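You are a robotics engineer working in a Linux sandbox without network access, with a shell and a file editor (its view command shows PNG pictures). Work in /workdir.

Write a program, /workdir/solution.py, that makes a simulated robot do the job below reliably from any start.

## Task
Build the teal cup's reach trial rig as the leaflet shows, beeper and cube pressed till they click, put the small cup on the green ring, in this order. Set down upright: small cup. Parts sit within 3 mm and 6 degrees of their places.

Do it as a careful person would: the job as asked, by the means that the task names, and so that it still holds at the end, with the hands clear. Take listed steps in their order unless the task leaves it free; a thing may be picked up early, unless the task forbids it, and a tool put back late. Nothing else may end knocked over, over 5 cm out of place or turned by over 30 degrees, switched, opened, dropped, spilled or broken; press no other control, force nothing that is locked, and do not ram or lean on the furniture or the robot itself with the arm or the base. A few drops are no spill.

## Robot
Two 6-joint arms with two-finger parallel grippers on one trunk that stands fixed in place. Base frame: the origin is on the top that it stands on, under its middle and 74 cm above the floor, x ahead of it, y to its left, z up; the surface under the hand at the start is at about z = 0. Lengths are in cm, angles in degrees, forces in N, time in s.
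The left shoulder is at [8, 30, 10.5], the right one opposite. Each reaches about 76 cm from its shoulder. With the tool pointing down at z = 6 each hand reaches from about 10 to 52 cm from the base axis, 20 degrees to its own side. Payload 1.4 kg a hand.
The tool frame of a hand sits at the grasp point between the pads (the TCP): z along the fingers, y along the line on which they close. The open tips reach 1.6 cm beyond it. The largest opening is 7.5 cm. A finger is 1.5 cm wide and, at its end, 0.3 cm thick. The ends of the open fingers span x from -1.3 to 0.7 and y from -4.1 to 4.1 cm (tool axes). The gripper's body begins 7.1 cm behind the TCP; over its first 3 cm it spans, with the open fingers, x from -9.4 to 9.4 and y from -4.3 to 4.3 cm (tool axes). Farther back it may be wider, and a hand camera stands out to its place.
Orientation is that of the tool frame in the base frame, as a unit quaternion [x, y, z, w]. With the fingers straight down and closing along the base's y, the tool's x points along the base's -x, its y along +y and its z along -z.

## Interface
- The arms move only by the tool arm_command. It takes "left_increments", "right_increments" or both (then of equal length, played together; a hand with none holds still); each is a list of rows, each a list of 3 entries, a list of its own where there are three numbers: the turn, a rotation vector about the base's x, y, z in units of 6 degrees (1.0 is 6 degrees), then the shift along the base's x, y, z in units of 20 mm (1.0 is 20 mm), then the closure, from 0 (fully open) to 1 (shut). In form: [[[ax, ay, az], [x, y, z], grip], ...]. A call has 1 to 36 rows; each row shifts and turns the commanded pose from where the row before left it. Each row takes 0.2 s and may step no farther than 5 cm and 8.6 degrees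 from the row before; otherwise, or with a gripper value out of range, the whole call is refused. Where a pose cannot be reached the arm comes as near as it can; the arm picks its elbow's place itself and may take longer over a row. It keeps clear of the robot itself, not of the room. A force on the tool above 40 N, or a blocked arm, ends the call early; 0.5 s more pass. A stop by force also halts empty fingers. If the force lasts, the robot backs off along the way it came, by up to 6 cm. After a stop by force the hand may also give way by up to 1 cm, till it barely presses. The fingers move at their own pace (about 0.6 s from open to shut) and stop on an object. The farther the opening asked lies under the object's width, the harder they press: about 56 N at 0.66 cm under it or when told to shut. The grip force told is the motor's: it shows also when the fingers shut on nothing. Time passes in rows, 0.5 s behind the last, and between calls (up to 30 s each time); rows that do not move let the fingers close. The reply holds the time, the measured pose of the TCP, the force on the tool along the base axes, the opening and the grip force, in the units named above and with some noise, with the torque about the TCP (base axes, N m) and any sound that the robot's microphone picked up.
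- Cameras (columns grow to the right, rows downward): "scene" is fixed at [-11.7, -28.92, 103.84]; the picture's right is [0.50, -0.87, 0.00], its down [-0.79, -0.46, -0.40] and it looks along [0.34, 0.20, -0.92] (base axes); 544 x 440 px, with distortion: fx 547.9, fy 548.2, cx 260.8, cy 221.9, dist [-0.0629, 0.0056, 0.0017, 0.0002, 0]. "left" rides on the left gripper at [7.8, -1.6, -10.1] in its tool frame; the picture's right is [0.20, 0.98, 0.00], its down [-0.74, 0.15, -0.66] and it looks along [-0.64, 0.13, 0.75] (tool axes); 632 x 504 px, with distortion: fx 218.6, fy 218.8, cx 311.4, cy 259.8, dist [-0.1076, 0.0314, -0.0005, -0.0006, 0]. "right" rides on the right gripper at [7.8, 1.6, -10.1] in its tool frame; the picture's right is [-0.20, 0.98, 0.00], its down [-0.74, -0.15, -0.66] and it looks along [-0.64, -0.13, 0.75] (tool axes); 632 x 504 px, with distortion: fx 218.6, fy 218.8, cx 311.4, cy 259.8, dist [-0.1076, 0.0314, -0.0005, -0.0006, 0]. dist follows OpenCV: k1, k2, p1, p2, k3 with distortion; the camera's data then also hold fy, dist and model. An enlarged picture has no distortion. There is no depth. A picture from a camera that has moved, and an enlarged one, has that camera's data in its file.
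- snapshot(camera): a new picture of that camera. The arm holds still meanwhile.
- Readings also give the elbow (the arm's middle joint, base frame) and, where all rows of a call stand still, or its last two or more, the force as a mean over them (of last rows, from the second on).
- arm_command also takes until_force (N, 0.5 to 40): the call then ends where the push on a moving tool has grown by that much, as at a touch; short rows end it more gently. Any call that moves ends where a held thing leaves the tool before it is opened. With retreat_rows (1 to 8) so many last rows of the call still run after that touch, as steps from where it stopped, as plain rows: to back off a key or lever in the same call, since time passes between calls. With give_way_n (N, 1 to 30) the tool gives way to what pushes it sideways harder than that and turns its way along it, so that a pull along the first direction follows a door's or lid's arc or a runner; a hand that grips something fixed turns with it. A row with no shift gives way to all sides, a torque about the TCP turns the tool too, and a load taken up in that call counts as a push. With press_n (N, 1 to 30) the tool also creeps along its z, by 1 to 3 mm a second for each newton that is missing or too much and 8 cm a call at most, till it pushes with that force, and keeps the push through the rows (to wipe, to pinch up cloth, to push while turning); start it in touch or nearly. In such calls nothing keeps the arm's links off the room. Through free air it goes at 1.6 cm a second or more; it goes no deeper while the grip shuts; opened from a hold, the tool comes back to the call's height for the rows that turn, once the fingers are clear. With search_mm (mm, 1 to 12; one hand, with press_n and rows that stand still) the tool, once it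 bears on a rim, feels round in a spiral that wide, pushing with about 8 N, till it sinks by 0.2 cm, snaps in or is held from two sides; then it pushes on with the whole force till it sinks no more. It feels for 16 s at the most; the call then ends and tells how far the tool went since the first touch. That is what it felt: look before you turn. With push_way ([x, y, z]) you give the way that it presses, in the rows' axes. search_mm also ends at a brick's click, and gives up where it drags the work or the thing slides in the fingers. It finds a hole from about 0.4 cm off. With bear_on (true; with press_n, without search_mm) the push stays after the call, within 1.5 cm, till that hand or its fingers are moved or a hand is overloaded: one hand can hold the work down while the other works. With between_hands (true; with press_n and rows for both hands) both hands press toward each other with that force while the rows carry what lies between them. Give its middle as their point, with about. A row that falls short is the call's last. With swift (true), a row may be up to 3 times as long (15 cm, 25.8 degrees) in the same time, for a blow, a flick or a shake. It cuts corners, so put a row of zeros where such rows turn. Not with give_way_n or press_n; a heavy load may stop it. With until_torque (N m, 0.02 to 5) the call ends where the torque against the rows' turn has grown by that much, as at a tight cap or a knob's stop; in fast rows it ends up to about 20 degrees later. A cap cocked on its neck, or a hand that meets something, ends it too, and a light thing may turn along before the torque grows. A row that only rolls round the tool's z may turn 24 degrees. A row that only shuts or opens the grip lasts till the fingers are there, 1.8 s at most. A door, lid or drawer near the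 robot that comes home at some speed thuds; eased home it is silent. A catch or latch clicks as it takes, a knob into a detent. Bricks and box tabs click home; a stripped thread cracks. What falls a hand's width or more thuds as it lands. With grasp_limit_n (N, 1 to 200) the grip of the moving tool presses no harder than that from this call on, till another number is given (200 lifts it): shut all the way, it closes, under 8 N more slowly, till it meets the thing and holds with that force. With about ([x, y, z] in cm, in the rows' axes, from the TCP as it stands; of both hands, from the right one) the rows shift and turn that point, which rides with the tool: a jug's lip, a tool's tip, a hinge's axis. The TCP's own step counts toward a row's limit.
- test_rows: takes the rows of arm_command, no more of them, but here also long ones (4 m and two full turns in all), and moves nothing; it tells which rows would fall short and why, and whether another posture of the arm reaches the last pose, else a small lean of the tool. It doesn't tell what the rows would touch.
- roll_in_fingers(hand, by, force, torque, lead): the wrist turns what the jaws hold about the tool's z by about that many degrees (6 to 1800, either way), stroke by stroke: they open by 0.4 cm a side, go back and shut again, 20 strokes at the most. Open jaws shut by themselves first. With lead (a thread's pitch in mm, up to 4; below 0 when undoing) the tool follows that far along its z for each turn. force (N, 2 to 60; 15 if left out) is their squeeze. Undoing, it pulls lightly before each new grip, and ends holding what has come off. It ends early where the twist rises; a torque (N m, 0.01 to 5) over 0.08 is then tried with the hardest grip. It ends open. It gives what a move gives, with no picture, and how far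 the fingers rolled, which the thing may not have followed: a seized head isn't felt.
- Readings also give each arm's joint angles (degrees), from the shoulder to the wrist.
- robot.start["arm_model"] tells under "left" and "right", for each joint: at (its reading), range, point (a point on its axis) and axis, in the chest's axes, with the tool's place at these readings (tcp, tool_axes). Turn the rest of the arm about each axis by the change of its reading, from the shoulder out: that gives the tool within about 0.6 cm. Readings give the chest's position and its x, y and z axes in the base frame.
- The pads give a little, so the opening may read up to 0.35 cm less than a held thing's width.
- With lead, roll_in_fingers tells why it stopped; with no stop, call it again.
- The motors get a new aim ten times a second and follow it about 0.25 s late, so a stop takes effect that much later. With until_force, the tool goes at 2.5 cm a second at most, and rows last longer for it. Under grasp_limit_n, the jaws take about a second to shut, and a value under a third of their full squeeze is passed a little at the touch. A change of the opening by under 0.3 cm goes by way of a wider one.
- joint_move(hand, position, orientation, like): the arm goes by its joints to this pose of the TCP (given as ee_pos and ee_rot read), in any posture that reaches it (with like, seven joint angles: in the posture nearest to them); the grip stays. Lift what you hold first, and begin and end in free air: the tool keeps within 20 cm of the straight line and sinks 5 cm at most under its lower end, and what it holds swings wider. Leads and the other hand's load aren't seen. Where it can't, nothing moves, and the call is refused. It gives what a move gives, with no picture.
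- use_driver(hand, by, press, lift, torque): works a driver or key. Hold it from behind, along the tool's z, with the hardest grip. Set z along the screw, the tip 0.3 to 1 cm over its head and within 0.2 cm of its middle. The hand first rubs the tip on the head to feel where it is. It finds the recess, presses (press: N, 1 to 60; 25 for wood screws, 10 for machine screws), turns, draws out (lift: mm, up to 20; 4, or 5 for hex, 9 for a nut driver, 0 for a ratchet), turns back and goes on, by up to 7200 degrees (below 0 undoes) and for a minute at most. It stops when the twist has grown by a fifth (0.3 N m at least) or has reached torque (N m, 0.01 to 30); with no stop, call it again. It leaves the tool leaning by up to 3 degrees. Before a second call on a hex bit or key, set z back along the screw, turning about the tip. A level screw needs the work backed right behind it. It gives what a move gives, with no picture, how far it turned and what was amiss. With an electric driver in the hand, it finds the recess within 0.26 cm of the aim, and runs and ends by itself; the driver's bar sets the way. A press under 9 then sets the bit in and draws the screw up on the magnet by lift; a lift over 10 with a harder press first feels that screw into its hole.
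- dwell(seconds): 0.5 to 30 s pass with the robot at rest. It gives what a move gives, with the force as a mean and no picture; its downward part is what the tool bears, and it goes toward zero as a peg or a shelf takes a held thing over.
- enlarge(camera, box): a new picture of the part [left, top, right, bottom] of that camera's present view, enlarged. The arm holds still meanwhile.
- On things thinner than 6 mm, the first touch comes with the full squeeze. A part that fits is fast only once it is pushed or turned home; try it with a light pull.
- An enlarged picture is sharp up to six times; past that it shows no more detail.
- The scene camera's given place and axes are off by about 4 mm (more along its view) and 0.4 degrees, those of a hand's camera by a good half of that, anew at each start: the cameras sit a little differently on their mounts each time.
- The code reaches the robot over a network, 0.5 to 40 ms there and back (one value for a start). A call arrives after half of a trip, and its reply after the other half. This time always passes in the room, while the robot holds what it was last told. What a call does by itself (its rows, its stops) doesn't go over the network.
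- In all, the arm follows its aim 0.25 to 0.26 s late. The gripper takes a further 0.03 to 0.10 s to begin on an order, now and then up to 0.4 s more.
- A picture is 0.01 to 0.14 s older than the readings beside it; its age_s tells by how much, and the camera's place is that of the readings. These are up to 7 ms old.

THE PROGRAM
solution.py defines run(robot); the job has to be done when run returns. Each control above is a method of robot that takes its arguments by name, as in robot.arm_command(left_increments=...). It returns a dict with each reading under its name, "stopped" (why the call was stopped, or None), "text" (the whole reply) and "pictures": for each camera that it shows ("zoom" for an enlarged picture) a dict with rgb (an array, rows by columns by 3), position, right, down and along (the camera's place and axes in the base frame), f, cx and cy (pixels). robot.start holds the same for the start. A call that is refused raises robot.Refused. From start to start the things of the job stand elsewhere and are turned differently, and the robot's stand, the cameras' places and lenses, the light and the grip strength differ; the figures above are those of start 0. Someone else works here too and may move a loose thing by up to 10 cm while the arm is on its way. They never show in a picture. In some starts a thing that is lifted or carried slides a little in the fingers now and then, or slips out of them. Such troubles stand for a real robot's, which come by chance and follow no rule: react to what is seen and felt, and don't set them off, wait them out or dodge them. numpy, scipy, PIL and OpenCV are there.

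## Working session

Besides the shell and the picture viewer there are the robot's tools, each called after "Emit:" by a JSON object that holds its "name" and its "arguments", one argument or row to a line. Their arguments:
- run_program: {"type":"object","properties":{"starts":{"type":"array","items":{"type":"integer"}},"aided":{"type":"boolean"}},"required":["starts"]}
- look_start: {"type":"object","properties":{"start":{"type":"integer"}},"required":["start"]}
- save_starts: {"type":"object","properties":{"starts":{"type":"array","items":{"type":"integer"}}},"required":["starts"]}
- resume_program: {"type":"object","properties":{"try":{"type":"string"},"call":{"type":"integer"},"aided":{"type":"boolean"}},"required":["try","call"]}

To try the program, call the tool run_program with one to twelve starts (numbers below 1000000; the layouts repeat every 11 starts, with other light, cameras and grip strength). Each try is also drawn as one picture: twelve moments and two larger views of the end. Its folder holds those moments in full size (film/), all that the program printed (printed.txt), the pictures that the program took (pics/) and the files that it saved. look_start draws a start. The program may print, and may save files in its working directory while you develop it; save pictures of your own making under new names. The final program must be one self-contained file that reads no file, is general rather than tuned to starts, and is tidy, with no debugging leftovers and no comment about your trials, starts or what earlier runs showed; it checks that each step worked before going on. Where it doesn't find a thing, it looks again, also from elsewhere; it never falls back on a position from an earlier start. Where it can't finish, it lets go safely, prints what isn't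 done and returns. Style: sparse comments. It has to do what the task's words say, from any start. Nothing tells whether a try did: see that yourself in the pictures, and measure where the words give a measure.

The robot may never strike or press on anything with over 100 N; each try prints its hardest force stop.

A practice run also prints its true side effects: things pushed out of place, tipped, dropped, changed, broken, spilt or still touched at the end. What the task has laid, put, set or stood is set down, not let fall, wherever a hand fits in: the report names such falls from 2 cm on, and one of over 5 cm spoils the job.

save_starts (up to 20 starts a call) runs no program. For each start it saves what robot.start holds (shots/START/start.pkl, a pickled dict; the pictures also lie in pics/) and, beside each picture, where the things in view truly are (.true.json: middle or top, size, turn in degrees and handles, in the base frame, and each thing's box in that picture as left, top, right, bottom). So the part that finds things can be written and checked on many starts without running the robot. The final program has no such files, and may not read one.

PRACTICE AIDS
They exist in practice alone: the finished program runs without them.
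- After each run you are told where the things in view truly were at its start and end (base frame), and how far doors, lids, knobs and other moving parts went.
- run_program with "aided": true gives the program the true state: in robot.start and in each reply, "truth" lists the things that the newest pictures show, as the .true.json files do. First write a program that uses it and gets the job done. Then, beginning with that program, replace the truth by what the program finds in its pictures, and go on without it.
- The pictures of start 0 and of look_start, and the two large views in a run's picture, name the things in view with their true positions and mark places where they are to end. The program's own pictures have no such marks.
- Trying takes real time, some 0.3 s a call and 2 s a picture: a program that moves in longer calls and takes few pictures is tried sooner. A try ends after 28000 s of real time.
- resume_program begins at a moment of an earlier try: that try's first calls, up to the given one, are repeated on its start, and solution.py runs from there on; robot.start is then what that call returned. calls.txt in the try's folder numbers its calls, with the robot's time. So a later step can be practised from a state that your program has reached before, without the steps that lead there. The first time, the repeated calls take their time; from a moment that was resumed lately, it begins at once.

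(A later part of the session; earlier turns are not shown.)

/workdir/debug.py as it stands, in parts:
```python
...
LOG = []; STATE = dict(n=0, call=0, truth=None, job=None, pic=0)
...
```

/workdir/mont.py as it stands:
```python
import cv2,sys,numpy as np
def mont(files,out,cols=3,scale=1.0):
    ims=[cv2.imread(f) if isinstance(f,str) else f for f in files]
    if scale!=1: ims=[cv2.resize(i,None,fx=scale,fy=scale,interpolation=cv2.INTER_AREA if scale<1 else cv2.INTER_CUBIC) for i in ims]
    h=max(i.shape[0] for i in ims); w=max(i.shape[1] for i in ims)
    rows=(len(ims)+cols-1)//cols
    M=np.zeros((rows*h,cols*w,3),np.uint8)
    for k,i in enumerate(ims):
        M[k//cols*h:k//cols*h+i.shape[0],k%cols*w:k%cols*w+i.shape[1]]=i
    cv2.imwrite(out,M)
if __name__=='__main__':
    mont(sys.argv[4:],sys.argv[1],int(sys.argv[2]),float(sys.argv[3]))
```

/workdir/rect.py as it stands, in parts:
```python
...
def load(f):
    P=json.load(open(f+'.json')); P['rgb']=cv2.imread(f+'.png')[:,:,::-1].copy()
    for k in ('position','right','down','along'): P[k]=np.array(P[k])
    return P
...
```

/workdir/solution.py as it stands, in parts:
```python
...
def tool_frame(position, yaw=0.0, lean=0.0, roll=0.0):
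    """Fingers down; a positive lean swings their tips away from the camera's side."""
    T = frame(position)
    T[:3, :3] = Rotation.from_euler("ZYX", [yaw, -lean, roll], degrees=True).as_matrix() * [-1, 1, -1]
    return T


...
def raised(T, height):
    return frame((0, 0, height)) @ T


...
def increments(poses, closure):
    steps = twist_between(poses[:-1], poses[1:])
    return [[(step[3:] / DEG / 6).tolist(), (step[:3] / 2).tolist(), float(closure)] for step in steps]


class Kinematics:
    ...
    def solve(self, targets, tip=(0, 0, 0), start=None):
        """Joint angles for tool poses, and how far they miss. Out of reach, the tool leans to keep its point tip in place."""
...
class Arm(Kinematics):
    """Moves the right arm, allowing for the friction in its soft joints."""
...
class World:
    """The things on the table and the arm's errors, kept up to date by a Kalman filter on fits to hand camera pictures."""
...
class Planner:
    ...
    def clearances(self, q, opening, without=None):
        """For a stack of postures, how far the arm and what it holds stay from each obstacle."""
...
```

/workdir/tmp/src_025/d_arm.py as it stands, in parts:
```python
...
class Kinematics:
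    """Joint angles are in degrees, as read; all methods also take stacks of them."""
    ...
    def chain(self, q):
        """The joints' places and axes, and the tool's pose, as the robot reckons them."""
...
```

Emit:
{"name": "run_program", "arguments": {
  "starts": [0,1,2,3,4,5],
  "aided": true
}}

```text
start 0: the program ran to its end; ended at 590 s after 236 calls; force stops 0; side effects: microphone was pushed out of place; picture: runs/025_start0/film.png
truly, at the start (base frame, cm): trial base middle [25.5, -19.3, 1.8], turned -93.0 degrees; slotted post middle [24.1, 17.8, 6.3], turned -102.0 degrees; slotted post middle [22.8, 11.4, 6.3], turned -102.0 degrees; orange screen middle [28.8, 8.1, 4.6], turned -102.0 degrees; top rail middle [15.8, 11.8, 2.3], turned -102.0 degrees; marker cube middle [21.7, 6.0, 2.6], turned -102.0 degrees; blue beeper middle [20.4, -0.3, 2.0], turned -102.0 degrees; small cup middle [27.1, -42.5, 4.1], turned -129.0 degrees; green ring top [22.8, -23.1, 1.4], turned -93.0 degrees; yellow wooden block middle [33.0, 29.0, 2.0], turned -76.0 degrees; red tomato tub middle [45.9, -42.2, 4.1], turned -41.0 degrees; blue wooden block middle [28.0, 40.0, 2.0], turned -93.0 degrees; trial rig leaflet middle [53.0, 16.5, 13.3], turned -90.0 degrees; microphone mute button middle [50.6, -16.0, 4.3], slid to -0.0 (shut 0.0, open 0.2); microphone middle [47.5, -14.4, 2.8], turned -26.0 degrees; red wooden block middle [23.0, 32.0, 2.0], turned -110.0 degrees
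truly, at the end (base frame, cm): trial base middle [25.5, -19.3, 1.8], turned -93.0 degrees; slotted post middle [31.4, -11.5, 6.9], turned 177.0 degrees; slotted post middle [30.6, -27.5, 6.9], turned 177.0 degrees; orange screen middle [28.8, 8.1, 4.6], turned -102.0 degrees; top rail middle [15.8, 11.8, 2.3], turned -102.0 degrees; marker cube middle [21.7, 6.0, 2.6], turned -102.0 degrees; blue beeper middle [23.8, -13.2, 2.6], turned -123.0 degrees; small cup middle [19.5, -46.3, 4.1], turned -128.0 degrees; green ring top [22.8, -23.1, 1.4], turned -93.0 degrees; blue wooden block middle [28.0, 40.0, 2.0], turned -93.0 degrees; green wooden block middle [22.0, 50.0, 2.0], turned -59.0 degrees; foam windscreen middle [43.5, -11.6, 3.7], turned -89.0 degrees; microphone middle [43.7, -18.0, 2.8], turned -101.0 degrees; microphone mute button middle [43.8, -21.5, 4.3], slid to -0.0 (shut 0.0, open 0.2); yellow corn tub middle [23.0, 62.0, 2.8], turned -60.0 degrees; cereal bowl middle [52.0, 47.0, 3.4], turned -90.0 degrees
truly, parts that move: microphone mute button slides from 0 (shut) to 2 (open) mm: -0 at the start, -0 to -0 on the way, -0 at the end
OK    !! SCAN 42 post 2 0.3
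   !! DROP post 2 43 [ 29.4 -15.8   5.1] 14
the post 2 has left the fingers; trying again
   !! recover post 2 46
   !! look_at 48
   !! find post 2
   !! look_at 50
   !! EXAM 53 post 2 [36.6 -8.   0.9] 90 True true ([36.9, -9.1, 1.0], -10.0, 90)
   !! RIGHT 34 > -56 at [ 15. -42.   0.] tilt 0
   !! MOVED 54 foam windscreen [ 42.  -11.7   3.7] -> [ 42.2 -11.2   3.5] -59.0 90
   !! MOVED 54 microphone [ 47.5 -14.4   2.8] -> [ 45.7 -16.4   3.5] -58.0 90
the arm was held up; trying again
   !! recover post 2 54
   !! MOVED 55 microphone [ 45.7 -16.4   3.5] -> [ 45.9 -16.7   2.8] -57.0 82
   !! 55 arm_command None ['heard: pop']
   !! look_at 55
   !! EXAM 58 post 2 [36

start 1: the program ran to its end; ended at 287 s after 106 calls; force stops 0; side effects: none; picture: runs/025_start1/film.png
truly, at the start (base frame, cm): trial base middle [23.2, -21.1, 1.8], turned -74.0 degrees; slotted post middle [29.8, 17.3, 6.3], turned -86.0 degrees; slotted post middle [30.2, 10.8, 6.3], turned -86.0 degrees; orange screen middle [36.9, 9.3, 4.6], turned -86.0 degrees; top rail middle [23.3, 9.3, 2.3], turned -86.0 degrees; marker cube middle [30.6, 5.3, 2.6], turned -86.0 degrees; blue beeper middle [31.1, -1.2, 2.0], turned -86.0 degrees; small cup middle [20.4, -47.5, 4.1], turned -128.0 degrees; green ring top [21.9, -25.7, 1.4], turned -74.0 degrees; yellow wooden block middle [33.0, 29.0, 2.0], turned -76.0 degrees; red tomato tub middle [43.0, -43.1, 4.1], turned -16.0 degrees; blue wooden block middle [28.0, 40.0, 2.0], turned -93.0 degrees; trial rig leaflet middle [53.0, 16.5, 13.3], turned -90.0 degrees; microphone mute button middle [50.6, -16.0, 4.3], slid to -0.0 (shut 0.0, open 0.2); microphone middle [47.5, -14.4, 2.8], turned -26.0 degrees; red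 wooden block middle [23.0, 32.0, 2.0], turned -110.0 degrees
truly, at the end (base frame, cm): trial base middle [23.2, -21.1, 1.8], turned -74.0 degrees; slotted post middle [29.8, 17.3, 6.3], turned -86.0 degrees; slotted post middle [14.0, -39.8, 5.5], turned 29.0 degrees; orange screen middle [36.9, 9.3, 4.6], turned -86.0 degrees; top rail middle [23.3, 9.3, 2.3], turned -86.0 degrees; marker cube middle [30.6, 5.3, 2.6], turned -86.0 degrees; blue beeper middle [19.7, -15.9, 2.6], turned -86.0 degrees; small cup middle [20.4, -47.5, 4.1], turned -128.0 degrees; green ring top [21.9, -25.7, 1.4], turned -74.0 degrees; blue wooden block middle [28.0, 40.0, 2.0], turned -93.0 degrees; green wooden block middle [22.0, 50.0, 2.0], turned -59.0 degrees; yellow corn tub middle [23.0, 62.0, 2.8], turned -60.0 degrees; cereal bowl middle [52.0, 47.0, 3.4], turned -90.0 degrees; yellow wooden block middle [33.0, 29.0, 2.0], turned -76.0 degrees; red wooden block middle [23.0, 32.0, 2.0], turned -110.0 degrees; grey tray middle [47.0, 73.0, 1.8], turned 0.0 degrees
truly, parts that move: microphone mute button slides from 0 (shut) to 2 (open) mm: -0 at the start, -0 to -0 on the way, -0 at the end
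OK    !! DROP post 2 50 [25.7 -9.   2.7] 12
the post 2 has left the fingers; trying again
   !! recover post 2 53
   !! look_at 55
   !! find post 2
   !! look_at 57
   !! EXAM 60 post 2 [24.7 -7.1  3.4] 71 True true ([25.1, -7.4, 3.6], -74.0, 71)
   !! RIGHT 15 > -56 at [ 14. -40.   0.] tilt 0
the arm was held up; trying again
   !! recover post 2 78
   !! look_at 79
   !! find post 2
   !! look_at 81
   !! look_at 83
   !! find post 2
   !! look_at 85
   !! look_at 87
   !! look_at 89
   !! find post 2
   !! look_at 91
   !! look_at 93
   !! look_at 95
   !! look_at 97
   !! look_at 99
   !! look_at 101
   !! look_at 103
Stopped: the post 2 was not found.
Not in place: post 1, post 2, cube, s

start 2: the program ran to its end; ended at 251 s after 139 calls; force stops 0; side effects: none; picture: runs/025_start2/film.png
truly, at the start (base frame, cm): trial base middle [23.6, -18.4, 1.8], turned -75.0 degrees; slotted post middle [29.6, 17.6, 6.3], turned -95.0 degrees; slotted post middle [29.0, 11.2, 6.3], turned -95.0 degrees; orange screen middle [35.3, 8.6, 4.6], turned -95.0 degrees; top rail middle [22.0, 10.7, 2.3], turned -95.0 degrees; marker cube middle [28.6, 5.7, 2.6], turned -95.0 degrees; blue beeper middle [28.0, -0.8, 2.0], turned -95.0 degrees; small cup middle [27.7, -41.5, 4.1], turned -96.0 degrees; green ring top [22.2, -22.9, 1.4], turned -75.0 degrees; yellow wooden block middle [33.0, 29.0, 2.0], turned -76.0 degrees; blue wooden block middle [28.0, 40.0, 2.0], turned -93.0 degrees; trial rig leaflet middle [53.0, 16.5, 13.3], turned -90.0 degrees; microphone mute button middle [50.6, -16.0, 4.3], slid to -0.0 (shut 0.0, open 0.2); microphone middle [47.5, -14.4, 2.8], turned -26.0 degrees; red wooden block middle [23.0, 32.0, 2.0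], turned -110.0 degrees; foam windscreen middle [42.0, -11.7, 3.7], turned -26.0 degrees
truly, at the end (base frame, cm): trial base middle [23.6, -18.4, 1.8], turned -75.0 degrees; slotted post middle [26.8, -9.2, 6.9], turned -165.0 degrees; slotted post middle [31.0, -24.7, 6.9], turned -75.0 degrees; orange screen middle [35.3, 8.6, 4.6], turned -95.0 degrees; top rail middle [22.0, 10.7, 2.3], turned -95.0 degrees; marker cube middle [28.6, 5.7, 2.6], turned -95.0 degrees; blue beeper middle [20.1, -13.1, 2.6], turned -89.0 degrees; small cup middle [27.7, -41.5, 4.1], turned -96.0 degrees; green ring top [22.2, -22.9, 1.4], turned -75.0 degrees; blue wooden block middle [28.0, 40.0, 2.0], turned -93.0 degrees; green wooden block middle [22.0, 50.0, 2.0], turned -59.0 degrees; foam windscreen middle [42.0, -11.7, 3.7], turned -26.0 degrees; cereal bowl middle [52.0, 47.0, 3.4], turned -90.0 degrees; yellow wooden block middle [33.0, 29.0, 2.0], turned -76.0 degrees; red wooden block middle [23.0, 32.0, 2.0], turned -110.0 degrees; plywood parts board middle [28.4, 9.2, 1.2], turned -95.0 degrees
truly, parts that move: microphone mute button slides from 0 (shut) to 2 (open) mm: -0 at the start, -0 to -0 on the way, -0 at the end
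OK    !! DROP post 2 41 [ 25.5 -16.5   5.5] 10
the post 2 has left the fingers; trying again
   !! recover post 2 44
   !! look_at 46
   !! find post 2
   !! look_at 48
   !! EXAM 51 post 2 [ 34.4 -14.2   0.8] 91 True true ([33.3, -13.6, 1.0], 176.0, 90)
   !! RIGHT 33 > -56 at [ 22. -36.   0.] tilt 0
the arm was held up; trying again
   !! recover post 2 67
   !! look_at 68
   !! EXAM 71 post 2 [ 22.1 -35.7   5.5] 0 False true ([22.0, -35.5, 5.5], 32.0, 180)
   !! SCAN 113 post 1 0.3
   !! SLID post 1 [-0.08 -0.05  0.42  0.55 -2.65 -0.52]

start 3: the program ran to its end; ended at 270 s after 161 calls; force stops 0; side effects: none; picture: runs/025_start3/film.png
truly, at the start (base frame, cm): trial base middle [22.6, -44.6, 1.8], turned -107.0 degrees; slotted post middle [21.5, -2.6, 6.3], turned -90.0 degrees; slotted post middle [21.5, -9.1, 6.3], turned -90.0 degrees; orange screen middle [27.9, -11.1, 4.6], turned -90.0 degrees; top rail middle [14.4, -10.1, 2.3], turned -90.0 degrees; marker cube middle [21.4, -14.6, 2.6], turned -90.0 degrees; blue beeper middle [21.4, -21.1, 2.0], turned -90.0 degrees; small cup middle [25.6, -67.4, 4.1], turned -95.0 degrees; green ring top [19.0, -47.7, 1.4], turned -107.0 degrees; foam windscreen middle [42.0, -31.7, 3.7], turned -26.0 degrees; microphone middle [47.5, -34.4, 2.8], turned -26.0 degrees; microphone mute button middle [50.6, -36.0, 4.3], slid to -0.0 (shut 0.0, open 0.2); cereal bowl middle [52.0, 27.0, 3.4], turned -90.0 degrees; blue wooden block middle [28.0, 20.0, 2.0], turned -93.0 degrees; green wooden block middle [22.0, 30.0, 2.0], turned -59.0 degrees; yellow corn tub middle [23.0, 42.0, 2.8], turned -60.0 degrees
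truly, at the end (base frame, cm): trial base middle [22.6, -44.6, 1.8], turned -107.0 degrees; slotted post middle [30.2, -38.6, 6.9], turned -108.0 degrees; slotted post middle [25.5, -53.8, 6.9], turned 73.0 degrees; orange screen middle [28.5, -11.2, 4.6], turned -88.0 degrees; top rail middle [15.0, -10.6, 2.3], turned -88.0 degrees; marker cube middle [22.1, -14.9, 2.6], turned -88.0 degrees; blue beeper middle [22.4, -38.3, 2.6], turned -155.0 degrees; small cup middle [25.6, -67.4, 4.1], turned -95.0 degrees; green ring top [19.0, -47.7, 1.4], turned -107.0 degrees; yellow corn tub middle [23.0, 42.0, 2.8], turned -60.0 degrees; foam windscreen middle [42.0, -31.7, 3.7], turned -26.0 degrees; grey tray middle [47.0, 53.0, 1.8], turned 0.0 degrees; microphone middle [47.5, -34.4, 2.8], turned -26.0 degrees; microphone mute button middle [50.6, -36.0, 4.3], slid to -0.0 (shut 0.0, open 0.2); green wooden block middle [22.0, 30.0, 2.0], turned -59.0 degrees; red tomato tub middle [41.3, -59.5, 4.1], turned 25.0 degrees
truly, parts that move: microphone mute button slides from 0 (shut) to 2 (open) mm: -0 at the start, -0 to -0 on the way, -0 at the end
OK    !! DROP post 2 43 [ 25.1 -22.9   4.5] 28
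the post 2 has left the fingers; trying again
   !! recover post 2 46
   !! look_at 48
   !! find post 2
   !! look_at 50
   !! EXAM 53 post 2 [ 29.8 -25.1   0.5] 91 True true ([29.5, -25.7, 1.0], 89.0, 90)
   !! RIGHT 31 > -60 at [ 23. -20.   1.] tilt 0
   !! MOVED 59 orange screen [ 27.9 -11.1   4.6] -> [ 28.4 -11.1   4.6] -89.0 2
the arm was held up; trying again
   !! recover post 2 66
   !! SLID post 2 [ 1.08  0.03 -0.9  -0.88  0.72  0.77]
   !! look_at 74
   !! EXAM 77 post 2 [ 22.4 -20.2   6.3] 0 False true ([23.3, -20.8, 6.3], 114.0, 180)

start 4: the program ran to its end; ended at 252 s after 140 calls; force stops 0; side effects: none; picture: runs/025_start4/film.png
truly, at the start (base frame, cm): trial base middle [24.1, -19.8, 1.8], turned -93.0 degrees; slotted post middle [27.6, 19.6, 6.3], turned -97.0 degrees; slotted post middle [26.8, 13.2, 6.3], turned -97.0 degrees; orange screen middle [33.0, 10.4, 4.6], turned -97.0 degrees; top rail middle [19.7, 13.1, 2.3], turned -97.0 degrees; marker cube middle [26.1, 7.7, 2.6], turned -97.0 degrees; blue beeper middle [25.3, 1.3, 2.0], turned -97.0 degrees; small cup middle [28.2, -44.7, 4.1], turned -133.0 degrees; green ring top [21.4, -23.6, 1.4], turned -93.0 degrees; yellow wooden block middle [33.0, 29.0, 2.0], turned -76.0 degrees; blue wooden block middle [28.0, 40.0, 2.0], turned -93.0 degrees; trial rig leaflet middle [53.0, 16.5, 13.3], turned -90.0 degrees; red tomato tub middle [45.2, -44.9, 4.1], turned -36.0 degrees; microphone mute button middle [50.6, -16.0, 4.3], slid to -0.0 (shut 0.0, open 0.2); red wooden block middle [23.0, 32.0, 2.0], turned -110.0 degrees; microphone middle [47.5, -14.4, 2.8], turned -26.0 degrees
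truly, at the end (base frame, cm): trial base middle [24.1, -19.8, 1.8], turned -93.0 degrees; slotted post middle [30.1, -12.1, 6.9], turned 176.0 degrees; slotted post middle [29.1, -28.1, 6.9], turned 87.0 degrees; orange screen middle [33.0, 10.4, 4.6], turned -97.0 degrees; top rail middle [19.7, 13.1, 2.3], turned -97.0 degrees; marker cube middle [26.1, 7.7, 2.6], turned -97.0 degrees; blue beeper middle [22.5, -13.6, 2.6], turned -109.0 degrees; small cup middle [28.2, -44.7, 4.1], turned -133.0 degrees; green ring top [21.4, -23.6, 1.4], turned -93.0 degrees; blue wooden block middle [28.0, 40.0, 2.0], turned -93.0 degrees; green wooden block middle [22.0, 50.0, 2.0], turned -59.0 degrees; foam windscreen middle [42.0, -11.7, 3.7], turned -26.0 degrees; microphone middle [47.5, -14.4, 2.8], turned -26.0 degrees; cereal bowl middle [52.0, 47.0, 3.4], turned -90.0 degrees; yellow wooden block middle [33.0, 29.0, 2.0], turned -76.0 degrees; red wooden block middle [23.0, 32.0, 2.0], turned -110.0 degrees
truly, parts that move: microphone mute button slides from 0 (shut) to 2 (open) mm: -0 at the start, -0 to -0 on the way, -0 at the end
OK    !! DROP post 2 46 [ 26.5 -19.7   5.3] 29
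the post 2 has left the fingers; trying again
   !! recover post 2 49
   !! look_at 51
   !! find post 2
   !! look_at 53
   !! EXAM 56 post 2 [ 26.5 -24.4   2.3] 90 True true ([26.1, -24.4, 2.9], -18.0, 85)
   !! RIGHT 50 > -40 at [25. -5.  0.] tilt 0
   !! SCAN 67 post 2 0.3
   !! look_at 72
   !! EXAM 75 post 2 [25.  -4.9  5.5] 0 False true ([24.7, -4.8, 5.5], 180.0, 0)

start 5: the program ran to its end; ended at 203 s after 110 calls; force stops 0; side effects: none; picture: runs/025_start5/film.png
truly, at the start (base frame, cm): trial base middle [21.8, -34.9, 1.8], turned -94.0 degrees; slotted post middle [20.3, 7.8, 6.3], turned -98.0 degrees; slotted post middle [19.4, 1.4, 6.3], turned -98.0 degrees; orange screen middle [25.5, -1.6, 4.6], turned -98.0 degrees; top rail middle [12.3, 1.4, 2.3], turned -98.0 degrees; marker cube middle [18.6, -4.1, 2.6], turned -98.0 degrees; blue beeper middle [17.6, -10.5, 2.0], turned -98.0 degrees; small cup middle [25.4, -57.1, 4.1], turned -130.0 degrees; green ring top [19.0, -38.7, 1.4], turned -94.0 degrees; foam windscreen middle [42.0, -21.7, 3.7], turned -26.0 degrees; microphone middle [47.5, -24.4, 2.8], turned -26.0 degrees; microphone mute button middle [50.6, -26.0, 4.3], slid to -0.0 (shut 0.0, open 0.2); blue wooden block middle [28.0, 30.0, 2.0], turned -93.0 degrees; yellow wooden block middle [33.0, 19.0, 2.0], turned -76.0 degrees; cereal bowl middle [52.0, 37.0, 3.4], turned -90.0 degrees; red wooden block middle [23.0, 22.0, 2.0], turned -110.0 degrees
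truly, at the end (base frame, cm): trial base middle [21.8, -34.9, 1.8], turned -94.0 degrees; slotted post middle [27.8, -27.4, 6.9], turned -94.0 degrees; slotted post middle [26.6, -43.2, 6.9], turned 176.0 degrees; orange screen middle [25.7, -1.5, 4.6], turned -98.0 degrees; top rail middle [12.3, 1.4, 2.3], turned -98.0 degrees; marker cube middle [18.6, -4.1, 2.6], turned -98.0 degrees; blue beeper middle [20.2, -28.8, 2.6], turned -140.0 degrees; small cup middle [25.4, -57.1, 4.1], turned -130.0 degrees; yellow corn tub middle [23.0, 52.0, 2.8], turned -60.0 degrees; green wooden block middle [22.0, 40.0, 2.0], turned -59.0 degrees; foam windscreen middle [42.0, -21.7, 3.7], turned -26.0 degrees; blue wooden block middle [28.0, 30.0, 2.0], turned -93.0 degrees; microphone middle [47.5, -24.4, 2.8], turned -26.0 degrees; grey tray middle [47.0, 63.0, 1.8], turned 0.0 degrees; cereal bowl middle [52.0, 37.0, 3.4], turned -90.0 degrees; microphone mute button middle [50.6, -26.0, 4.3], slid to -0.0 (shut 0.0, open 0.2)
truly, parts that move: microphone mute button slides from 0 (shut) to 2 (open) mm: -0 at the start, -0 to -0 on the way, -0 at the end
OK    !! DROP post 2 40 [ 25.  -11.1   3.6] 30
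the post 2 has left the fingers; trying again
   !! recover post 2 43
   !! look_at 45
   !! find post 2
   !! look_at 47
   !! look_at 49
   !! EXAM 52 post 2 [ 24.8 -10.8   6.1] 22 True true ([23.4, -10.5, 6.3], -125.0, 26)
```

```bash
cd /workdir; for s in 1 2 3; do echo "--- $s"; sed -n '/RIGHT/,/look_at/p' runs/025_start$s/debug.txt | grep -v '^  fit' | cut -c1-190 | tail -24; done
```

```text
--- 1
   !! RIGHT 15 > -56 at [ 14. -40.   0.] tilt 0
    [61] travel at [24.61 -7.65  9.87] lead [ 0.41  1.11 -0.06 -0.54  0.39  0.34] F [ 0.4 -0.2  0. ] w 4.19 
    [64] straight at [24.89 -7.61  8.57] lead [ 0.45  0.35  0.54 -0.74  0.29  0.55] F [ 0.4 -0.9  0.1] w 4.19 
    [65] straight at [24.93 -7.39  4.64] lead [ 0.33 -0.07  0.85 -0.46 -0.08  0.6 ] F [0.9 0.6 1.2] w 4.19 
    [67] nudge at [24.72 -7.63  4.64] lead [ 0.   -0.81  0.48  0.01 -0.02  0.5 ] F [0.5 0.8 0.3] w 4.19 
    [68] jaws at [24.71 -7.63  4.65] lead [ 0.01 -0.8   0.49  0.01  0.01  0.38] F [0.6 0.8 0.4] w 1.93 
    [69] straight at [24.6  -7.77  7.5 ] lead [ 0.15 -0.75 -0.68  0.17 -0.05  0.29] F [ 0.5 -0.3 -1.4] w 1.93 
     grip [-4.59  0.02  4.08] d [-0.02  0.02  0.06  0.01 -0.25  0.03] 
    [71] travel at [ 13.22 -40.27   8.76] lead [-0.44  0.09  0.38  0.32 -0.82  0.45] F [-0.1  0.2 -0.3] w 1.93 
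     grip [-4.65  0.01  4.11] d [-0.07 -0.    0.03 -0.01 -0.3   0.02] 
     grip [-4.65  0.01  4.11] d [-0.  0. -0.  0. -0. -0.] 
    [73] nudge at [ 13.16 -40.35   8.96] lead [-0.1  -0.83 -0.1   1.16 -0.89  0.07] F [ 0.2  0.2 -1.4] w 1.93 
    [74] nudge at [ 13.16 -40.36   8.96] lead [-0.1  -0.84 -0.06  1.33 -0.98  0.18] F [-0.4  0.1 -1.4] w 1.93 
    [75] nudge at [ 13.21 -40.35   9.11] lead [-0.06 -0.5  -0.06  1.1  -0.82  0.25] F [ 0.5 -0.5  0. ] w 1.93 
    [76] straight at [ 13.18 -40.32   8.99] lead [-0.41  5.01  3.2  -8.29 -0.61  0.7 ] F [0.7 0.5 0.1] w 1.93 
    [77] jaws at [ 13.19 -40.28   8.99] lead [-0.38  5.01  3.09 -8.29 -0.6   0.7 ] F [0.5 0.1 0.7] w 3.42 
    [78] straight at [ 13.31 -40.2   10.05] lead [  0.63 -46.68 -10.34   0.43  -0.74   9.78] F [ 0.2  0.8 -1.7] w 3.42 
the arm was held up; trying again
   !! recover post 2 78
    [79] straight at [ 13.31 -40.4    9.69] lead [  1.32 -30.91  -1.46  -0.24   0.54   3.9 ] F [ 0.9  1.8 -0.1] w 3.42 
== pick post 2 call 79 t=149.0 cpu=57
   !! look_at 79
--- 2
   !! RIGHT 33 > -56 at [ 22. -36.   0.] tilt 0
    [52] travel at [ 34.51 -14.82   5.4 ] lead [-0.2   0.68  0.26 -0.27 -0.38 -0.47] F [0.2 0.8 0.8] w 4.21 
    [55] straight at [ 34.24 -14.69   4.1 ] lead [-0.23 -0.89  0.82 -0.69 -0.39 -0.37] F [ 1.6  0.9 -0.3] w 4.21 
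    [56] straight at [ 34.14 -14.65   1.88] lead [-0.18  0.45  0.74 -0.68 -0.06  0.03] F [0.7 0.2 0.2] w 4.21 
    [58] nudge at [ 34.17 -14.68   1.86] lead [-0.08  0.63  0.16 -0.26 -0.07 -0.36] F [-0.1  0.  -0.2] w 4.21 
    [59] jaws at [ 34.16 -14.7    1.79] lead [-0.06  0.49  0.16 -0.25 -0.08 -0.35] F [-0.4 -0.7  1.9] w 1.92 
    [60] straight at [ 34.   -14.81   4.5 ] lead [ 0.02 -0.77 -0.64  0.16 -0.07  0.2 ] F [ 0.6  1.  -0.9] w 1.92 
     grip [-4.55 -0.    4.09] d [-0.06 -0.   -0.06  0.   -0.01  0.04] 
    [62] travel at [ 21.14 -35.91   8.93] lead [-0.23 -0.05  0.6  -0.59 -1.07  0.6 ] F [0.6 0.2 0.3] w 1.92 
     grip [-4.6  -0.    4.08] d [-0.05 -0.   -0.01  0.03 -0.09  0.08] 
     grip [-4.6  -0.    4.08] d [-0.  0. -0.  0. -0. -0.] 
    [64] nudge at [ 21.24 -35.94   8.98] lead [-0.18 -0.49  0.58 -0.12 -1.16  0.22] F [-0.6 -0.7  0.5] w 1.92 
    [65] straight at [ 21.22 -36.04   8.36] lead [-0.37  5.7   3.64 -9.04 -1.23  0.1 ] F [-0.3 -0.4 -1. ] w 1.92 
    [66] jaws at [ 21.23 -36.03   8.36] lead [-0.39  5.69  3.65 -9.05 -1.24  0.11] F [-0.8  0.5 -0.2] w 3.42 
    [67] straight at [ 21.32 -36.22  14.79] lead [  1.73 -12.57  -3.69  -0.72   1.05   4.8 ] F [ 0.5  0.2 -0.5] w 3.42 
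the arm was held up; trying again
   !! recover post 2 67
    [68] straight at [ 21.69 -36.53  15.81] lead [  1.39 -11.77  -4.29  -0.43   2.64   4.25] F [-0.2 -0.5 -0.8] w 3.42 
== pick post 2 call 68 t=142.4 cpu=60
   !! look_at 68
--- 3
    [54] travel at [ 29.38 -25.06   5.28] lead [ 0.49 -0.42 -0.04  0.26  0.43 -0.11] F [ 1.1 -1.5 -0.1] w 4.22 
    [57] straight at [ 30.22 -25.08   4.04] lead [ 0.37  0.02 -0.44 -0.08  0.37  0.05] F [-0.6 -0.2 -0.8] w 4.22 
    [58] nudge at [ 29.9  -24.91   3.85] lead [ 0.11  0.03  0.09  0.27 -0.25  0.13] F [ 0.3  0.1 -0.2] w 4.22 
   !! MOVED 59 orange screen [ 27.9 -11.1   4.6] -> [ 28.4 -11.1   4.6] -89.0 2
    [59] straight at [ 30.38 -24.84   2.59] lead [ 0.12  1.79  1.51 -1.52  0.39  0.01] F [-2.3 -0.6  8.3] w 4.21 
    [61] nudge at [ 30.44 -24.91   2.53] lead [ 0.27  2.25  1.97 -1.63  0.02  0.18] F [-4.9 -2.1 13.9] w 4.17 
    [62] nudge at [ 30.38 -24.88   2.39] lead [ 0.25  2.35  2.18 -1.82  0.6   0.38] F [-7.2 -2.  17.1] w 4.17 
    [63] nudge at [ 30.42 -24.89   2.4 ] lead [ 0.45  2.98  2.28 -1.82  0.86  0.85] F [-6.  -2.1 17.1] w 4.17 
    [64] nudge at [ 30.4  -24.86   2.27] lead [ 0.29  3.17  2.35 -1.69  0.78  0.56] F [-6.1 -2.8 16.9] w 4.17 
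    [65] jaws at [ 30.72 -24.22   2.19] lead [0.15 2.89 1.99 0.15 2.31 0.41] F [-5.6  0.  17.1] w 1.91 
    [66] straight at [ 30.   -24.44   3.42] lead [ 0.46 -0.71 -0.84  0.37  0.56  0.4 ] F [ 0.   0.1 -1.3] w 1.9 
the arm was held up; trying again
   !! recover post 2 66
    [67] straight at [ 29.68 -24.51   6.34] lead [-0.08  0.14 -1.07  0.01 -0.01  0.  ] F [-0.8 -0.3 -2.3] w 1.9 
== pick post 2 call 67 t=121.7 cpu=48
    [68] travel at [ 24.33 -21.87   9.61] lead [-0.66  1.01  1.44  0.28 -0.66 -0.75] F [-0.3  0.9  0.5] w 1.9 
   !! SLID post 2 [ 1.08  0.03 -0.9  -0.88  0.72  0.77]
     grip [-2.76  0.03  3.51] d [ 1.08  0.03 -0.9  -0.88  0.72  0.77] 
    [70] nudge at [ 23.83 -21.72   8.27] lead [-0.27  1.07  1.17 -0.71 -0.22 -1.3 ] F [-0.6 -0.3  0.3] w 1.9 
    [71] nudge at [ 23.81 -21.67   8.15] lead [-0.21  1.24  0.56 -0.63 -0.22 -1.6 ] F [-0.9  0.5 -0.5] w 1.9 
    [72] straight at [ 23.82 -21.77   4.96] lead [-0.06  1.42  1.03 -0.9  -0.18 -1.42] F [0.3 1.3 0.8] w 1.9 
    [73] jaws at [ 23.78 -21.76   4.96] lead [-0.16  1.42  1.04 -0.9  -0.18 -0.93] F [0.  0.2 1.5] w 3.38 
    [74] straight at [ 24.09 -21.6   15.13] lead [-0.76 -0.57  0.7  -0.27 -0.5  -1.16] F [ 0.7 -0.1  0.1] w 3.38 
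   !! look_at 74
```

View /workdir/runs/025_start1/film.png

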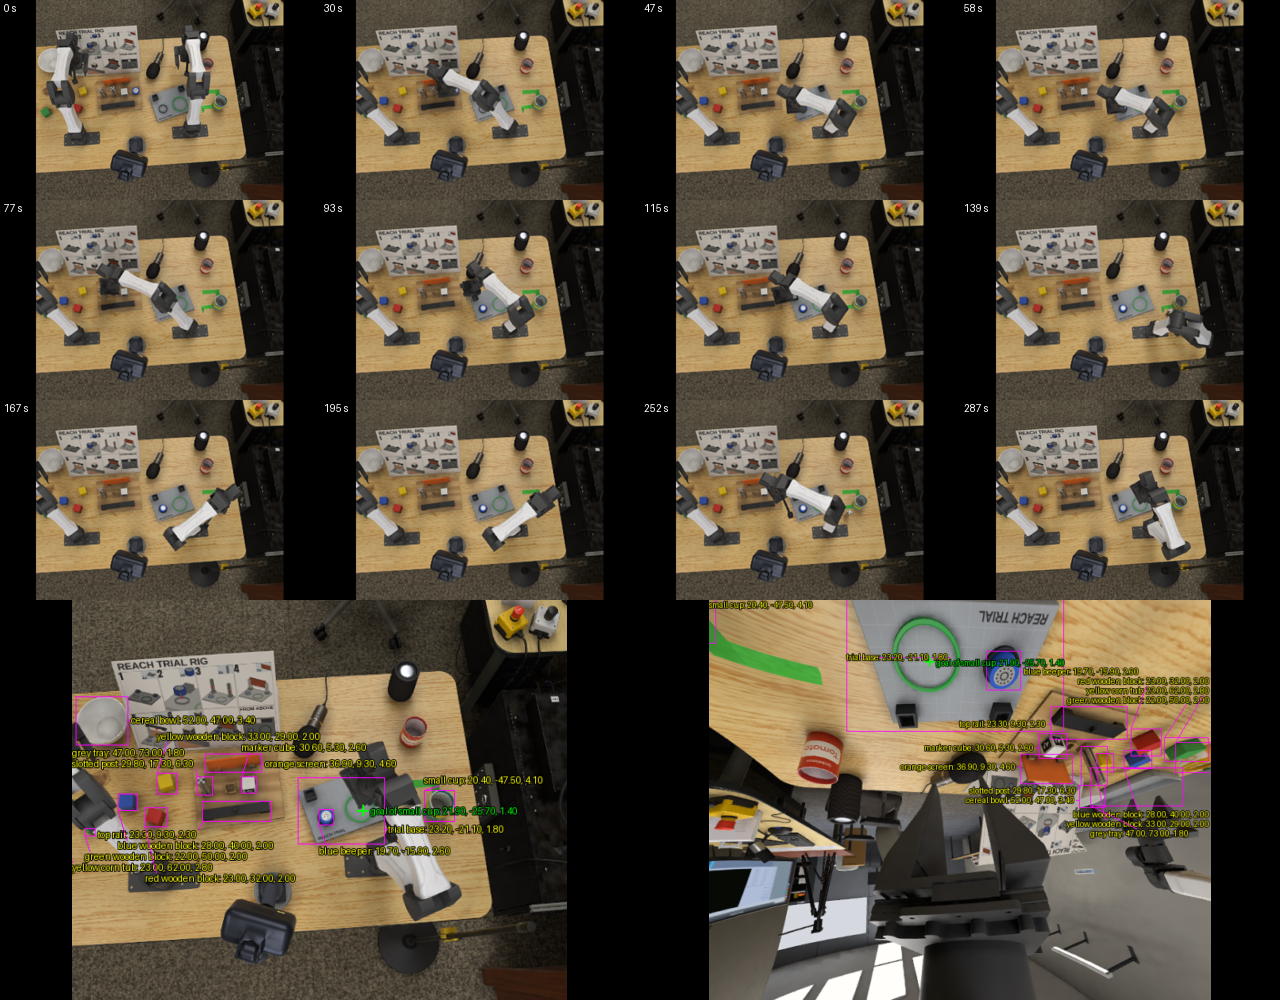

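```bash
cd /workdir; grep -l test_rows runs/*/calls.txt | head; grep -h -A3 -i "fall short\|falls short\|fell short" runs/*/printed.txt runs/*/debug.txt 2>/dev/null | cut -c1-250 | head -10
cat > t43.py <<'EOF'
from dev import *
d='runs/'+sys.argv[1]; LOG,st=pickle.load(open(d+'/log.pkl','rb')); K=Kinematics(st); n=0
print(K.low,K.high)
for e in LOG:
    if e[0] not in('state','world'): n+=1; last=e
    if e[0]=='state' and int(sys.argv[2])<=n<=int(sys.argv[3]):
        P,_,T=K.chain(e[2]); print(n,'aim',e[1],'q',e[2],'tcp',T[:3,3],'z',T[:3,2],'x',T[:3,0],'aimtcp',K.chain(e[1])[2][:3,3]); 
        if '-v' in sys.argv: print(last[2]['text'])
EOF
python3 t43.py 025_start2 62 68; python3 t43.py 025_start1 75 79;  python3 t43.py 025_start2 65 65 -v
```

```text
[-146.8  -86.8    3.2  -86.8    3.2 -116.8] [171.8 116.8 173.8  86.8 176.8 116.8]
62 aim [-85.36  -5.47 148.16  70.57  41.31  50.18] q [-85.13  -5.42 147.56  71.16  42.39  49.57] tcp [ 21.17 -36.76   9.2 ] z [ 0.7   0.43 -0.56] x [0.49 0.28 0.83] aimtcp [ 21.33 -36.83   9.22]
64 aim [-85.2   -7.21 148.96  70.92  41.    50.44] q [-85.02  -6.72 148.38  71.04  42.17  50.21] tcp [ 21.21 -36.46   9.23] z [ 0.71  0.43 -0.56] x [0.49 0.27 0.83] aimtcp [ 21.37 -36.43   9.41]
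65 aim [-85.52   0.09 152.68  59.93  40.98  50.22] q [-85.15  -5.61 149.04  68.97  42.2   50.12] tcp [ 21.2  -36.57   8.61] z [ 0.71  0.42 -0.57] x [0.49 0.28 0.82] aimtcp [ 21.33 -36.52   6.12]
66 aim [-85.52   0.09 152.68  59.93  40.98  50.22] q [-85.12  -5.6  149.03  68.98  42.21  50.12] tcp [ 21.2  -36.56   8.61] z [ 0.71  0.42 -0.57] x [0.49 0.28 0.82] aimtcp [ 21.33 -36.52   6.12]
67 aim [-82.76 -27.76 135.5   86.56  42.91  55.92] q [-84.5  -15.19 139.19  87.28  41.86  51.12] tcp [ 21.38 -36.66  15.05] z [ 0.71  0.42 -0.57] x [0.49 0.28 0.82] aimtcp [ 21.62 -36.59  17.16]
68 aim [-81.65 -30.44 132.72  86.95  44.07  58.26] q [-83.04 -18.68 137.01  87.38  41.44  54.01] tcp [ 21.78 -36.93  16.1 ] z [ 0.71  0.38 -0.6 ] x [0.5  0.33 0.8 ] aimtcp [ 21.7  -36.73  18.21]
[-146.8  -86.8    3.2  -86.8    3.2 -116.8] [171.8 116.8 173.8  86.8 176.8 116.8]
75 aim [-109.78    8.8   136.03   85.52   57.56   25.06] q [-109.72    9.3   136.09   84.42   58.38   24.81] tcp [ 13.39 -39.89   9.55] z [ 0.71  0.44 -0.55] x [0.48 0.27 0.84] aimtcp [ 13.58 -39.93  10.04]
76 aim [-110.4    14.69  139.49   75.89   57.81   25.48] q [-110.      9.67  136.29   84.19   58.43   24.78] tcp [ 13.36 -39.86   9.44] z [ 0.72  0.44 -0.55] x [0.48 0.27 0.84] aimtcp [ 13.53 -39.77   6.5 ]
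77 aim [-110.4    14.69  139.49   75.89   57.81   25.48] q [-110.02    9.67  136.39   84.18   58.41   24.78] tcp [ 13.37 -39.82   9.44] z [ 0.72  0.44 -0.54] x [0.48 0.26 0.84] aimtcp [ 13.53 -39.77   6.5 ]
78 aim [-109.07  -38.18  125.2    87.5    57.41   34.59] q [-109.7     8.5   135.54   87.07   58.15   24.8 ] tcp [ 13.5  -39.75  10.5 ] z [ 0.72  0.44 -0.53] x [0.47 0.25 0.85] aimtcp [ 13.8  -41.32  18.19]
79 aim [-107.97  -17.91  133.37   86.95   58.67   28.69] q [-109.29   13.    134.83   87.19   58.12   24.79] tcp [ 13.48 -39.97  10.17] z [ 0.73  0.48 -0.49] x [0.45 0.2  0.87] aimtcp [ 13.73 -40.07  13.01]
[-146.8  -86.8    3.2  -86.8    3.2 -116.8] [171.8 116.8 173.8  86.8 176.8 116.8]
65 aim [-85.52   0.09 152.68  59.93  40.98  50.22] q [-85.15  -5.61 149.04  68.97  42.2   50.12] tcp [ 21.2  -36.57   8.61] z [ 0.71  0.42 -0.57] x [0.49 0.28 0.82] aimtcp [ 21.33 -36.52   6.12]
time: 135.8
left_ee_pos: [33.77, 49.04, 14.32]
left_ee_rot: [-0.303, 0.953, -0.005, -0.008]
left_contact_force: [1.3, -0.1, -0.1]
left_torque: [-0.02, 0.0, 0.02]
left_grip_width: 7.52
left_grip_force: 0.1
left_joint angles: [-34.6, 26.0, 0.0, 68.6, 86.4, 89.7, 0.6]
left_elbow: [17.19, 37.56, 34.24]
right_ee_pos: [21.2, -36.58, 8.61]
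right_ee_rot: [0.855, 0.229, 0.447, -0.126]
right_contact_force: [-0.3, -0.4, -1.0]
right_torque: [0.01, 0.01, 0.0]
right_grip_width: 1.92
right_grip_force: 53.7
right_joint angles: [-85.1, -5.6, 0.0, 149.1, 69.0, 42.2, 50.1]
right_elbow: [6.08, -29.47, 36.91]
right hand out of reach, approached as far as the arm can: row 3 (row 3: the arm would meet the robot's body; short by 0.8 cm and 0.0 degrees)
right joints allow a turn about the tool's z of: [0.0, -70.0]
chest position: [0.01, 0.01, 10.5]
chest axes: [[1.0, 0.0, 0.0], [0.0, 1.0, 0.0], [0.0, 0.0, 1.0]]
```

```bash
cd /workdir; cat src/[a-f]_*.py > solution.py; cat >> solution.py <<'EOF'
import pickle
def run(robot):
    arm = Arm(robot); rng = np.random.default_rng(0); out = []
    world = World(robot, arm); pl = Planner(arm, world)
    P = np.array([tool_frame((rng.uniform(10, 30), rng.uniform(-55, -5), rng.uniform(2, 9)), rng.uniform(-180, 180), rng.uniform(-65, 60)) for _ in range(9000)])
    q, miss = arm.solve(P); g = pl.clearances(q, 3.0).min(1)
    ok = (miss < 0.01) & (g > 0.1) & (q[:, 2] > 115)
    for k in np.flatnonzero(ok)[:420]:
        up = q[k].copy(); up[1] -= 0; hi = arm.solve(raised(P[k], 8), start=q[k])[0]
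        path = np.vstack([np.linspace(arm.q, hi, 6), q[k]])
        T = arm.chain(path)[2]
        try: r = robot.test_rows(right_increments=increments(T, 0.6))
        except robot.Refused as e: r = dict(text='REFUSED ' + str(e))
        out.append((q[k], {a: b for a, b in r.items() if a != 'pictures'}))
    pickle.dump((out, {k: v for k, v in robot.start.items() if k != 'pictures'}), open('probe.pkl', 'wb')); print(len(out), out[0][1])
EOF
```

```text
(no output)
```

Emit:
{"name": "run_program", "arguments": {
  "starts": [1],
  "aided": true
}}

```text
start 1: the program ran to its end; ended at 19 s after 420 calls; force stops 0; side effects: none; picture: runs/026_start1/film.png
truly, at the start (base frame, cm): trial base middle [23.2, -21.1, 1.8], turned -74.0 degrees; slotted post middle [29.8, 17.3, 6.3], turned -86.0 degrees; slotted post middle [30.2, 10.8, 6.3], turned -86.0 degrees; orange screen middle [36.9, 9.3, 4.6], turned -86.0 degrees; top rail middle [23.3, 9.3, 2.3], turned -86.0 degrees; marker cube middle [30.6, 5.3, 2.6], turned -86.0 degrees; blue beeper middle [31.1, -1.2, 2.0], turned -86.0 degrees; small cup middle [20.4, -47.5, 4.1], turned -128.0 degrees; green ring top [21.9, -25.7, 1.4], turned -74.0 degrees; yellow wooden block middle [33.0, 29.0, 2.0], turned -76.0 degrees; red tomato tub middle [43.0, -43.1, 4.1], turned -16.0 degrees; blue wooden block middle [28.0, 40.0, 2.0], turned -93.0 degrees; trial rig leaflet middle [53.0, 16.5, 13.3], turned -90.0 degrees; microphone mute button middle [50.6, -16.0, 4.3], slid to -0.0 (shut 0.0, open 0.2); microphone middle [47.5, -14.4, 2.8], turned -26.0 degrees; red wooden block middle [23.0, 32.0, 2.0], turned -110.0 degrees
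truly, at the end (base frame, cm): trial base middle [23.2, -21.1, 1.8], turned -74.0 degrees; slotted post middle [29.8, 17.3, 6.3], turned -86.0 degrees; slotted post middle [30.2, 10.8, 6.3], turned -86.0 degrees; orange screen middle [36.9, 9.3, 4.6], turned -86.0 degrees; top rail middle [23.3, 9.3, 2.3], turned -86.0 degrees; marker cube middle [30.6, 5.3, 2.6], turned -86.0 degrees; blue beeper middle [31.1, -1.2, 2.0], turned -86.0 degrees; small cup middle [20.4, -47.5, 4.1], turned -128.0 degrees; green ring top [21.9, -25.7, 1.4], turned -74.0 degrees; yellow wooden block middle [33.0, 29.0, 2.0], turned -76.0 degrees; red tomato tub middle [43.0, -43.1, 4.1], turned -16.0 degrees; blue wooden block middle [28.0, 40.0, 2.0], turned -93.0 degrees; trial rig leaflet middle [53.0, 16.5, 13.3], turned -90.0 degrees; microphone mute button middle [50.6, -16.0, 4.3], slid to -0.0 (shut 0.0, open 0.2); microphone middle [47.5, -14.4, 2.8], turned -26.0 degrees; red wooden block middle [23.0, 32.0, 2.0], turned -110.0 degrees
truly, parts that move: microphone mute button slides from 0 (shut) to 2 (open) mm: -0 at the start, -0 to -0 on the way, -0 at the end
420 {'stopped': None, 'text': 'every row is in reach', 'every row is in reach': '', 'truth': [{'name': 'trial base', 'centre': [23.2, -21.1, 1.8], 'size': [22.0, 16.0, 3.6], 'yaw': -74.0, 'tilt': 0, 'foot_top_z': [0.0, 3.6]}, {'name': 'slotted post', 'centre': [29.8, 17.3, 6.3], 'size': [2.0, 2.0, 11.0], 'yaw': -86.0, 'tilt': 0, 'foot_top_z': [0.8, 11.8]}, {'name': 'slotted post', 'centre': [30.2, 10.8, 6.3], 'size': [2.0, 2.0, 11.0], 'yaw': -86.0, 'tilt': 0, 'foot_top_z': [0.8, 11.8]}, {'name': 'orange screen', 'centre': [36.9, 9.3, 4.6], 'size': [15.0, 0.5, 7.6], 'yaw': -86.0, 'tilt': 0, 'foot_top_z': [0.8, 8.4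]}, {'name': 'top rail', 'centre': [23.3, 9.3, 2.3], 'size': [19.0, 2.9, 3.0], 'yaw': -86.0, 'tilt': 0, 'foot_top_z': [0.8, 3.8]}, {'name': 'marker cube', 'centre': [30.6, 5.3, 2.6], 'size': [3.6, 3.6, 3.6], 'yaw': -86.0, 'tilt': 0, 'foot_top_z': [0.8, 4.4]}, {'name': 'blue beeper', 'centre': [31.1, -1.2, 2.0], 'size': [4.0, 4.0, 2.4], 'yaw': -86.0, 'tilt': 0, 'foot_top_z': [0.8, 3.2]}, {'name': 'small cup', 'centre': [20.4, -47.5, 4.1], 'size': [6.6, 6.6, 8.1], 'yaw': -128.0, 'tilt': 0, 'foot_top_z': [0.0, 8.1]}, {'name': 'green ring', 'top': [21.9, -25.7, 1.4], 'size': [7.4, 7.4], 'yaw': -74.0}, {'name': 'yellow wooden block', 'centre': [33.0, 29.0, 2.0], 'size': [4.0, 4.0, 4.0], 'yaw': -76.0, 'tilt': 0, 'foot_top_z': [0.0, 4.0]}, {'name': 'red tomato tub', 'centre': [43.0, -43.1, 4.1], 'size': [6.6, 6.6, 8.1], 'yaw': -16.0, 'tilt': 0, 'foot_top_z': [0.0, 8.1]}, {'name': 'blue wooden block', 'centre': [28.0, 40.0, 2.0], 'size': [4.0, 4.0, 4.0], 'yaw': -93.0, 'tilt': 0, 'foot_top_z': [0.0, 4.0]}, {'name': 'trial rig leaflet', 'centre': [53.0, 16.5, 13.3], 'size': [42.0, 19.3, 26.5], 'yaw': -90.0, 'tilt': 0, 'foot_top_z': [0.0, 26.5]}, {'name': 'microphone mute button', 'centre': [50.6, -16.0, 4.3], 'handles': [[50.7, -16.0, 4.5]], 'moves': 'slides', 'axis': [-0.13, 0.06, -0.99], 'now': -0.0, 'shut_open': [0.0, 0.2]}, {'name': 'microphone', 'centre': [47.5, -14.4, 2.8], 'size': [4.1, 4.1, 16.8], 'yaw': -26.0, 'tilt': 82, 'foot_top_z': [-0.4, 6.1]}, {'name': 'red wooden block', 'centre': [23.0, 32.0, 2.0], 'size': [4.0, 4.0, 4.0], 'yaw': -110.0, 'tilt': 0, 'foot_top_z': [0.0, 4.0]}]}
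```

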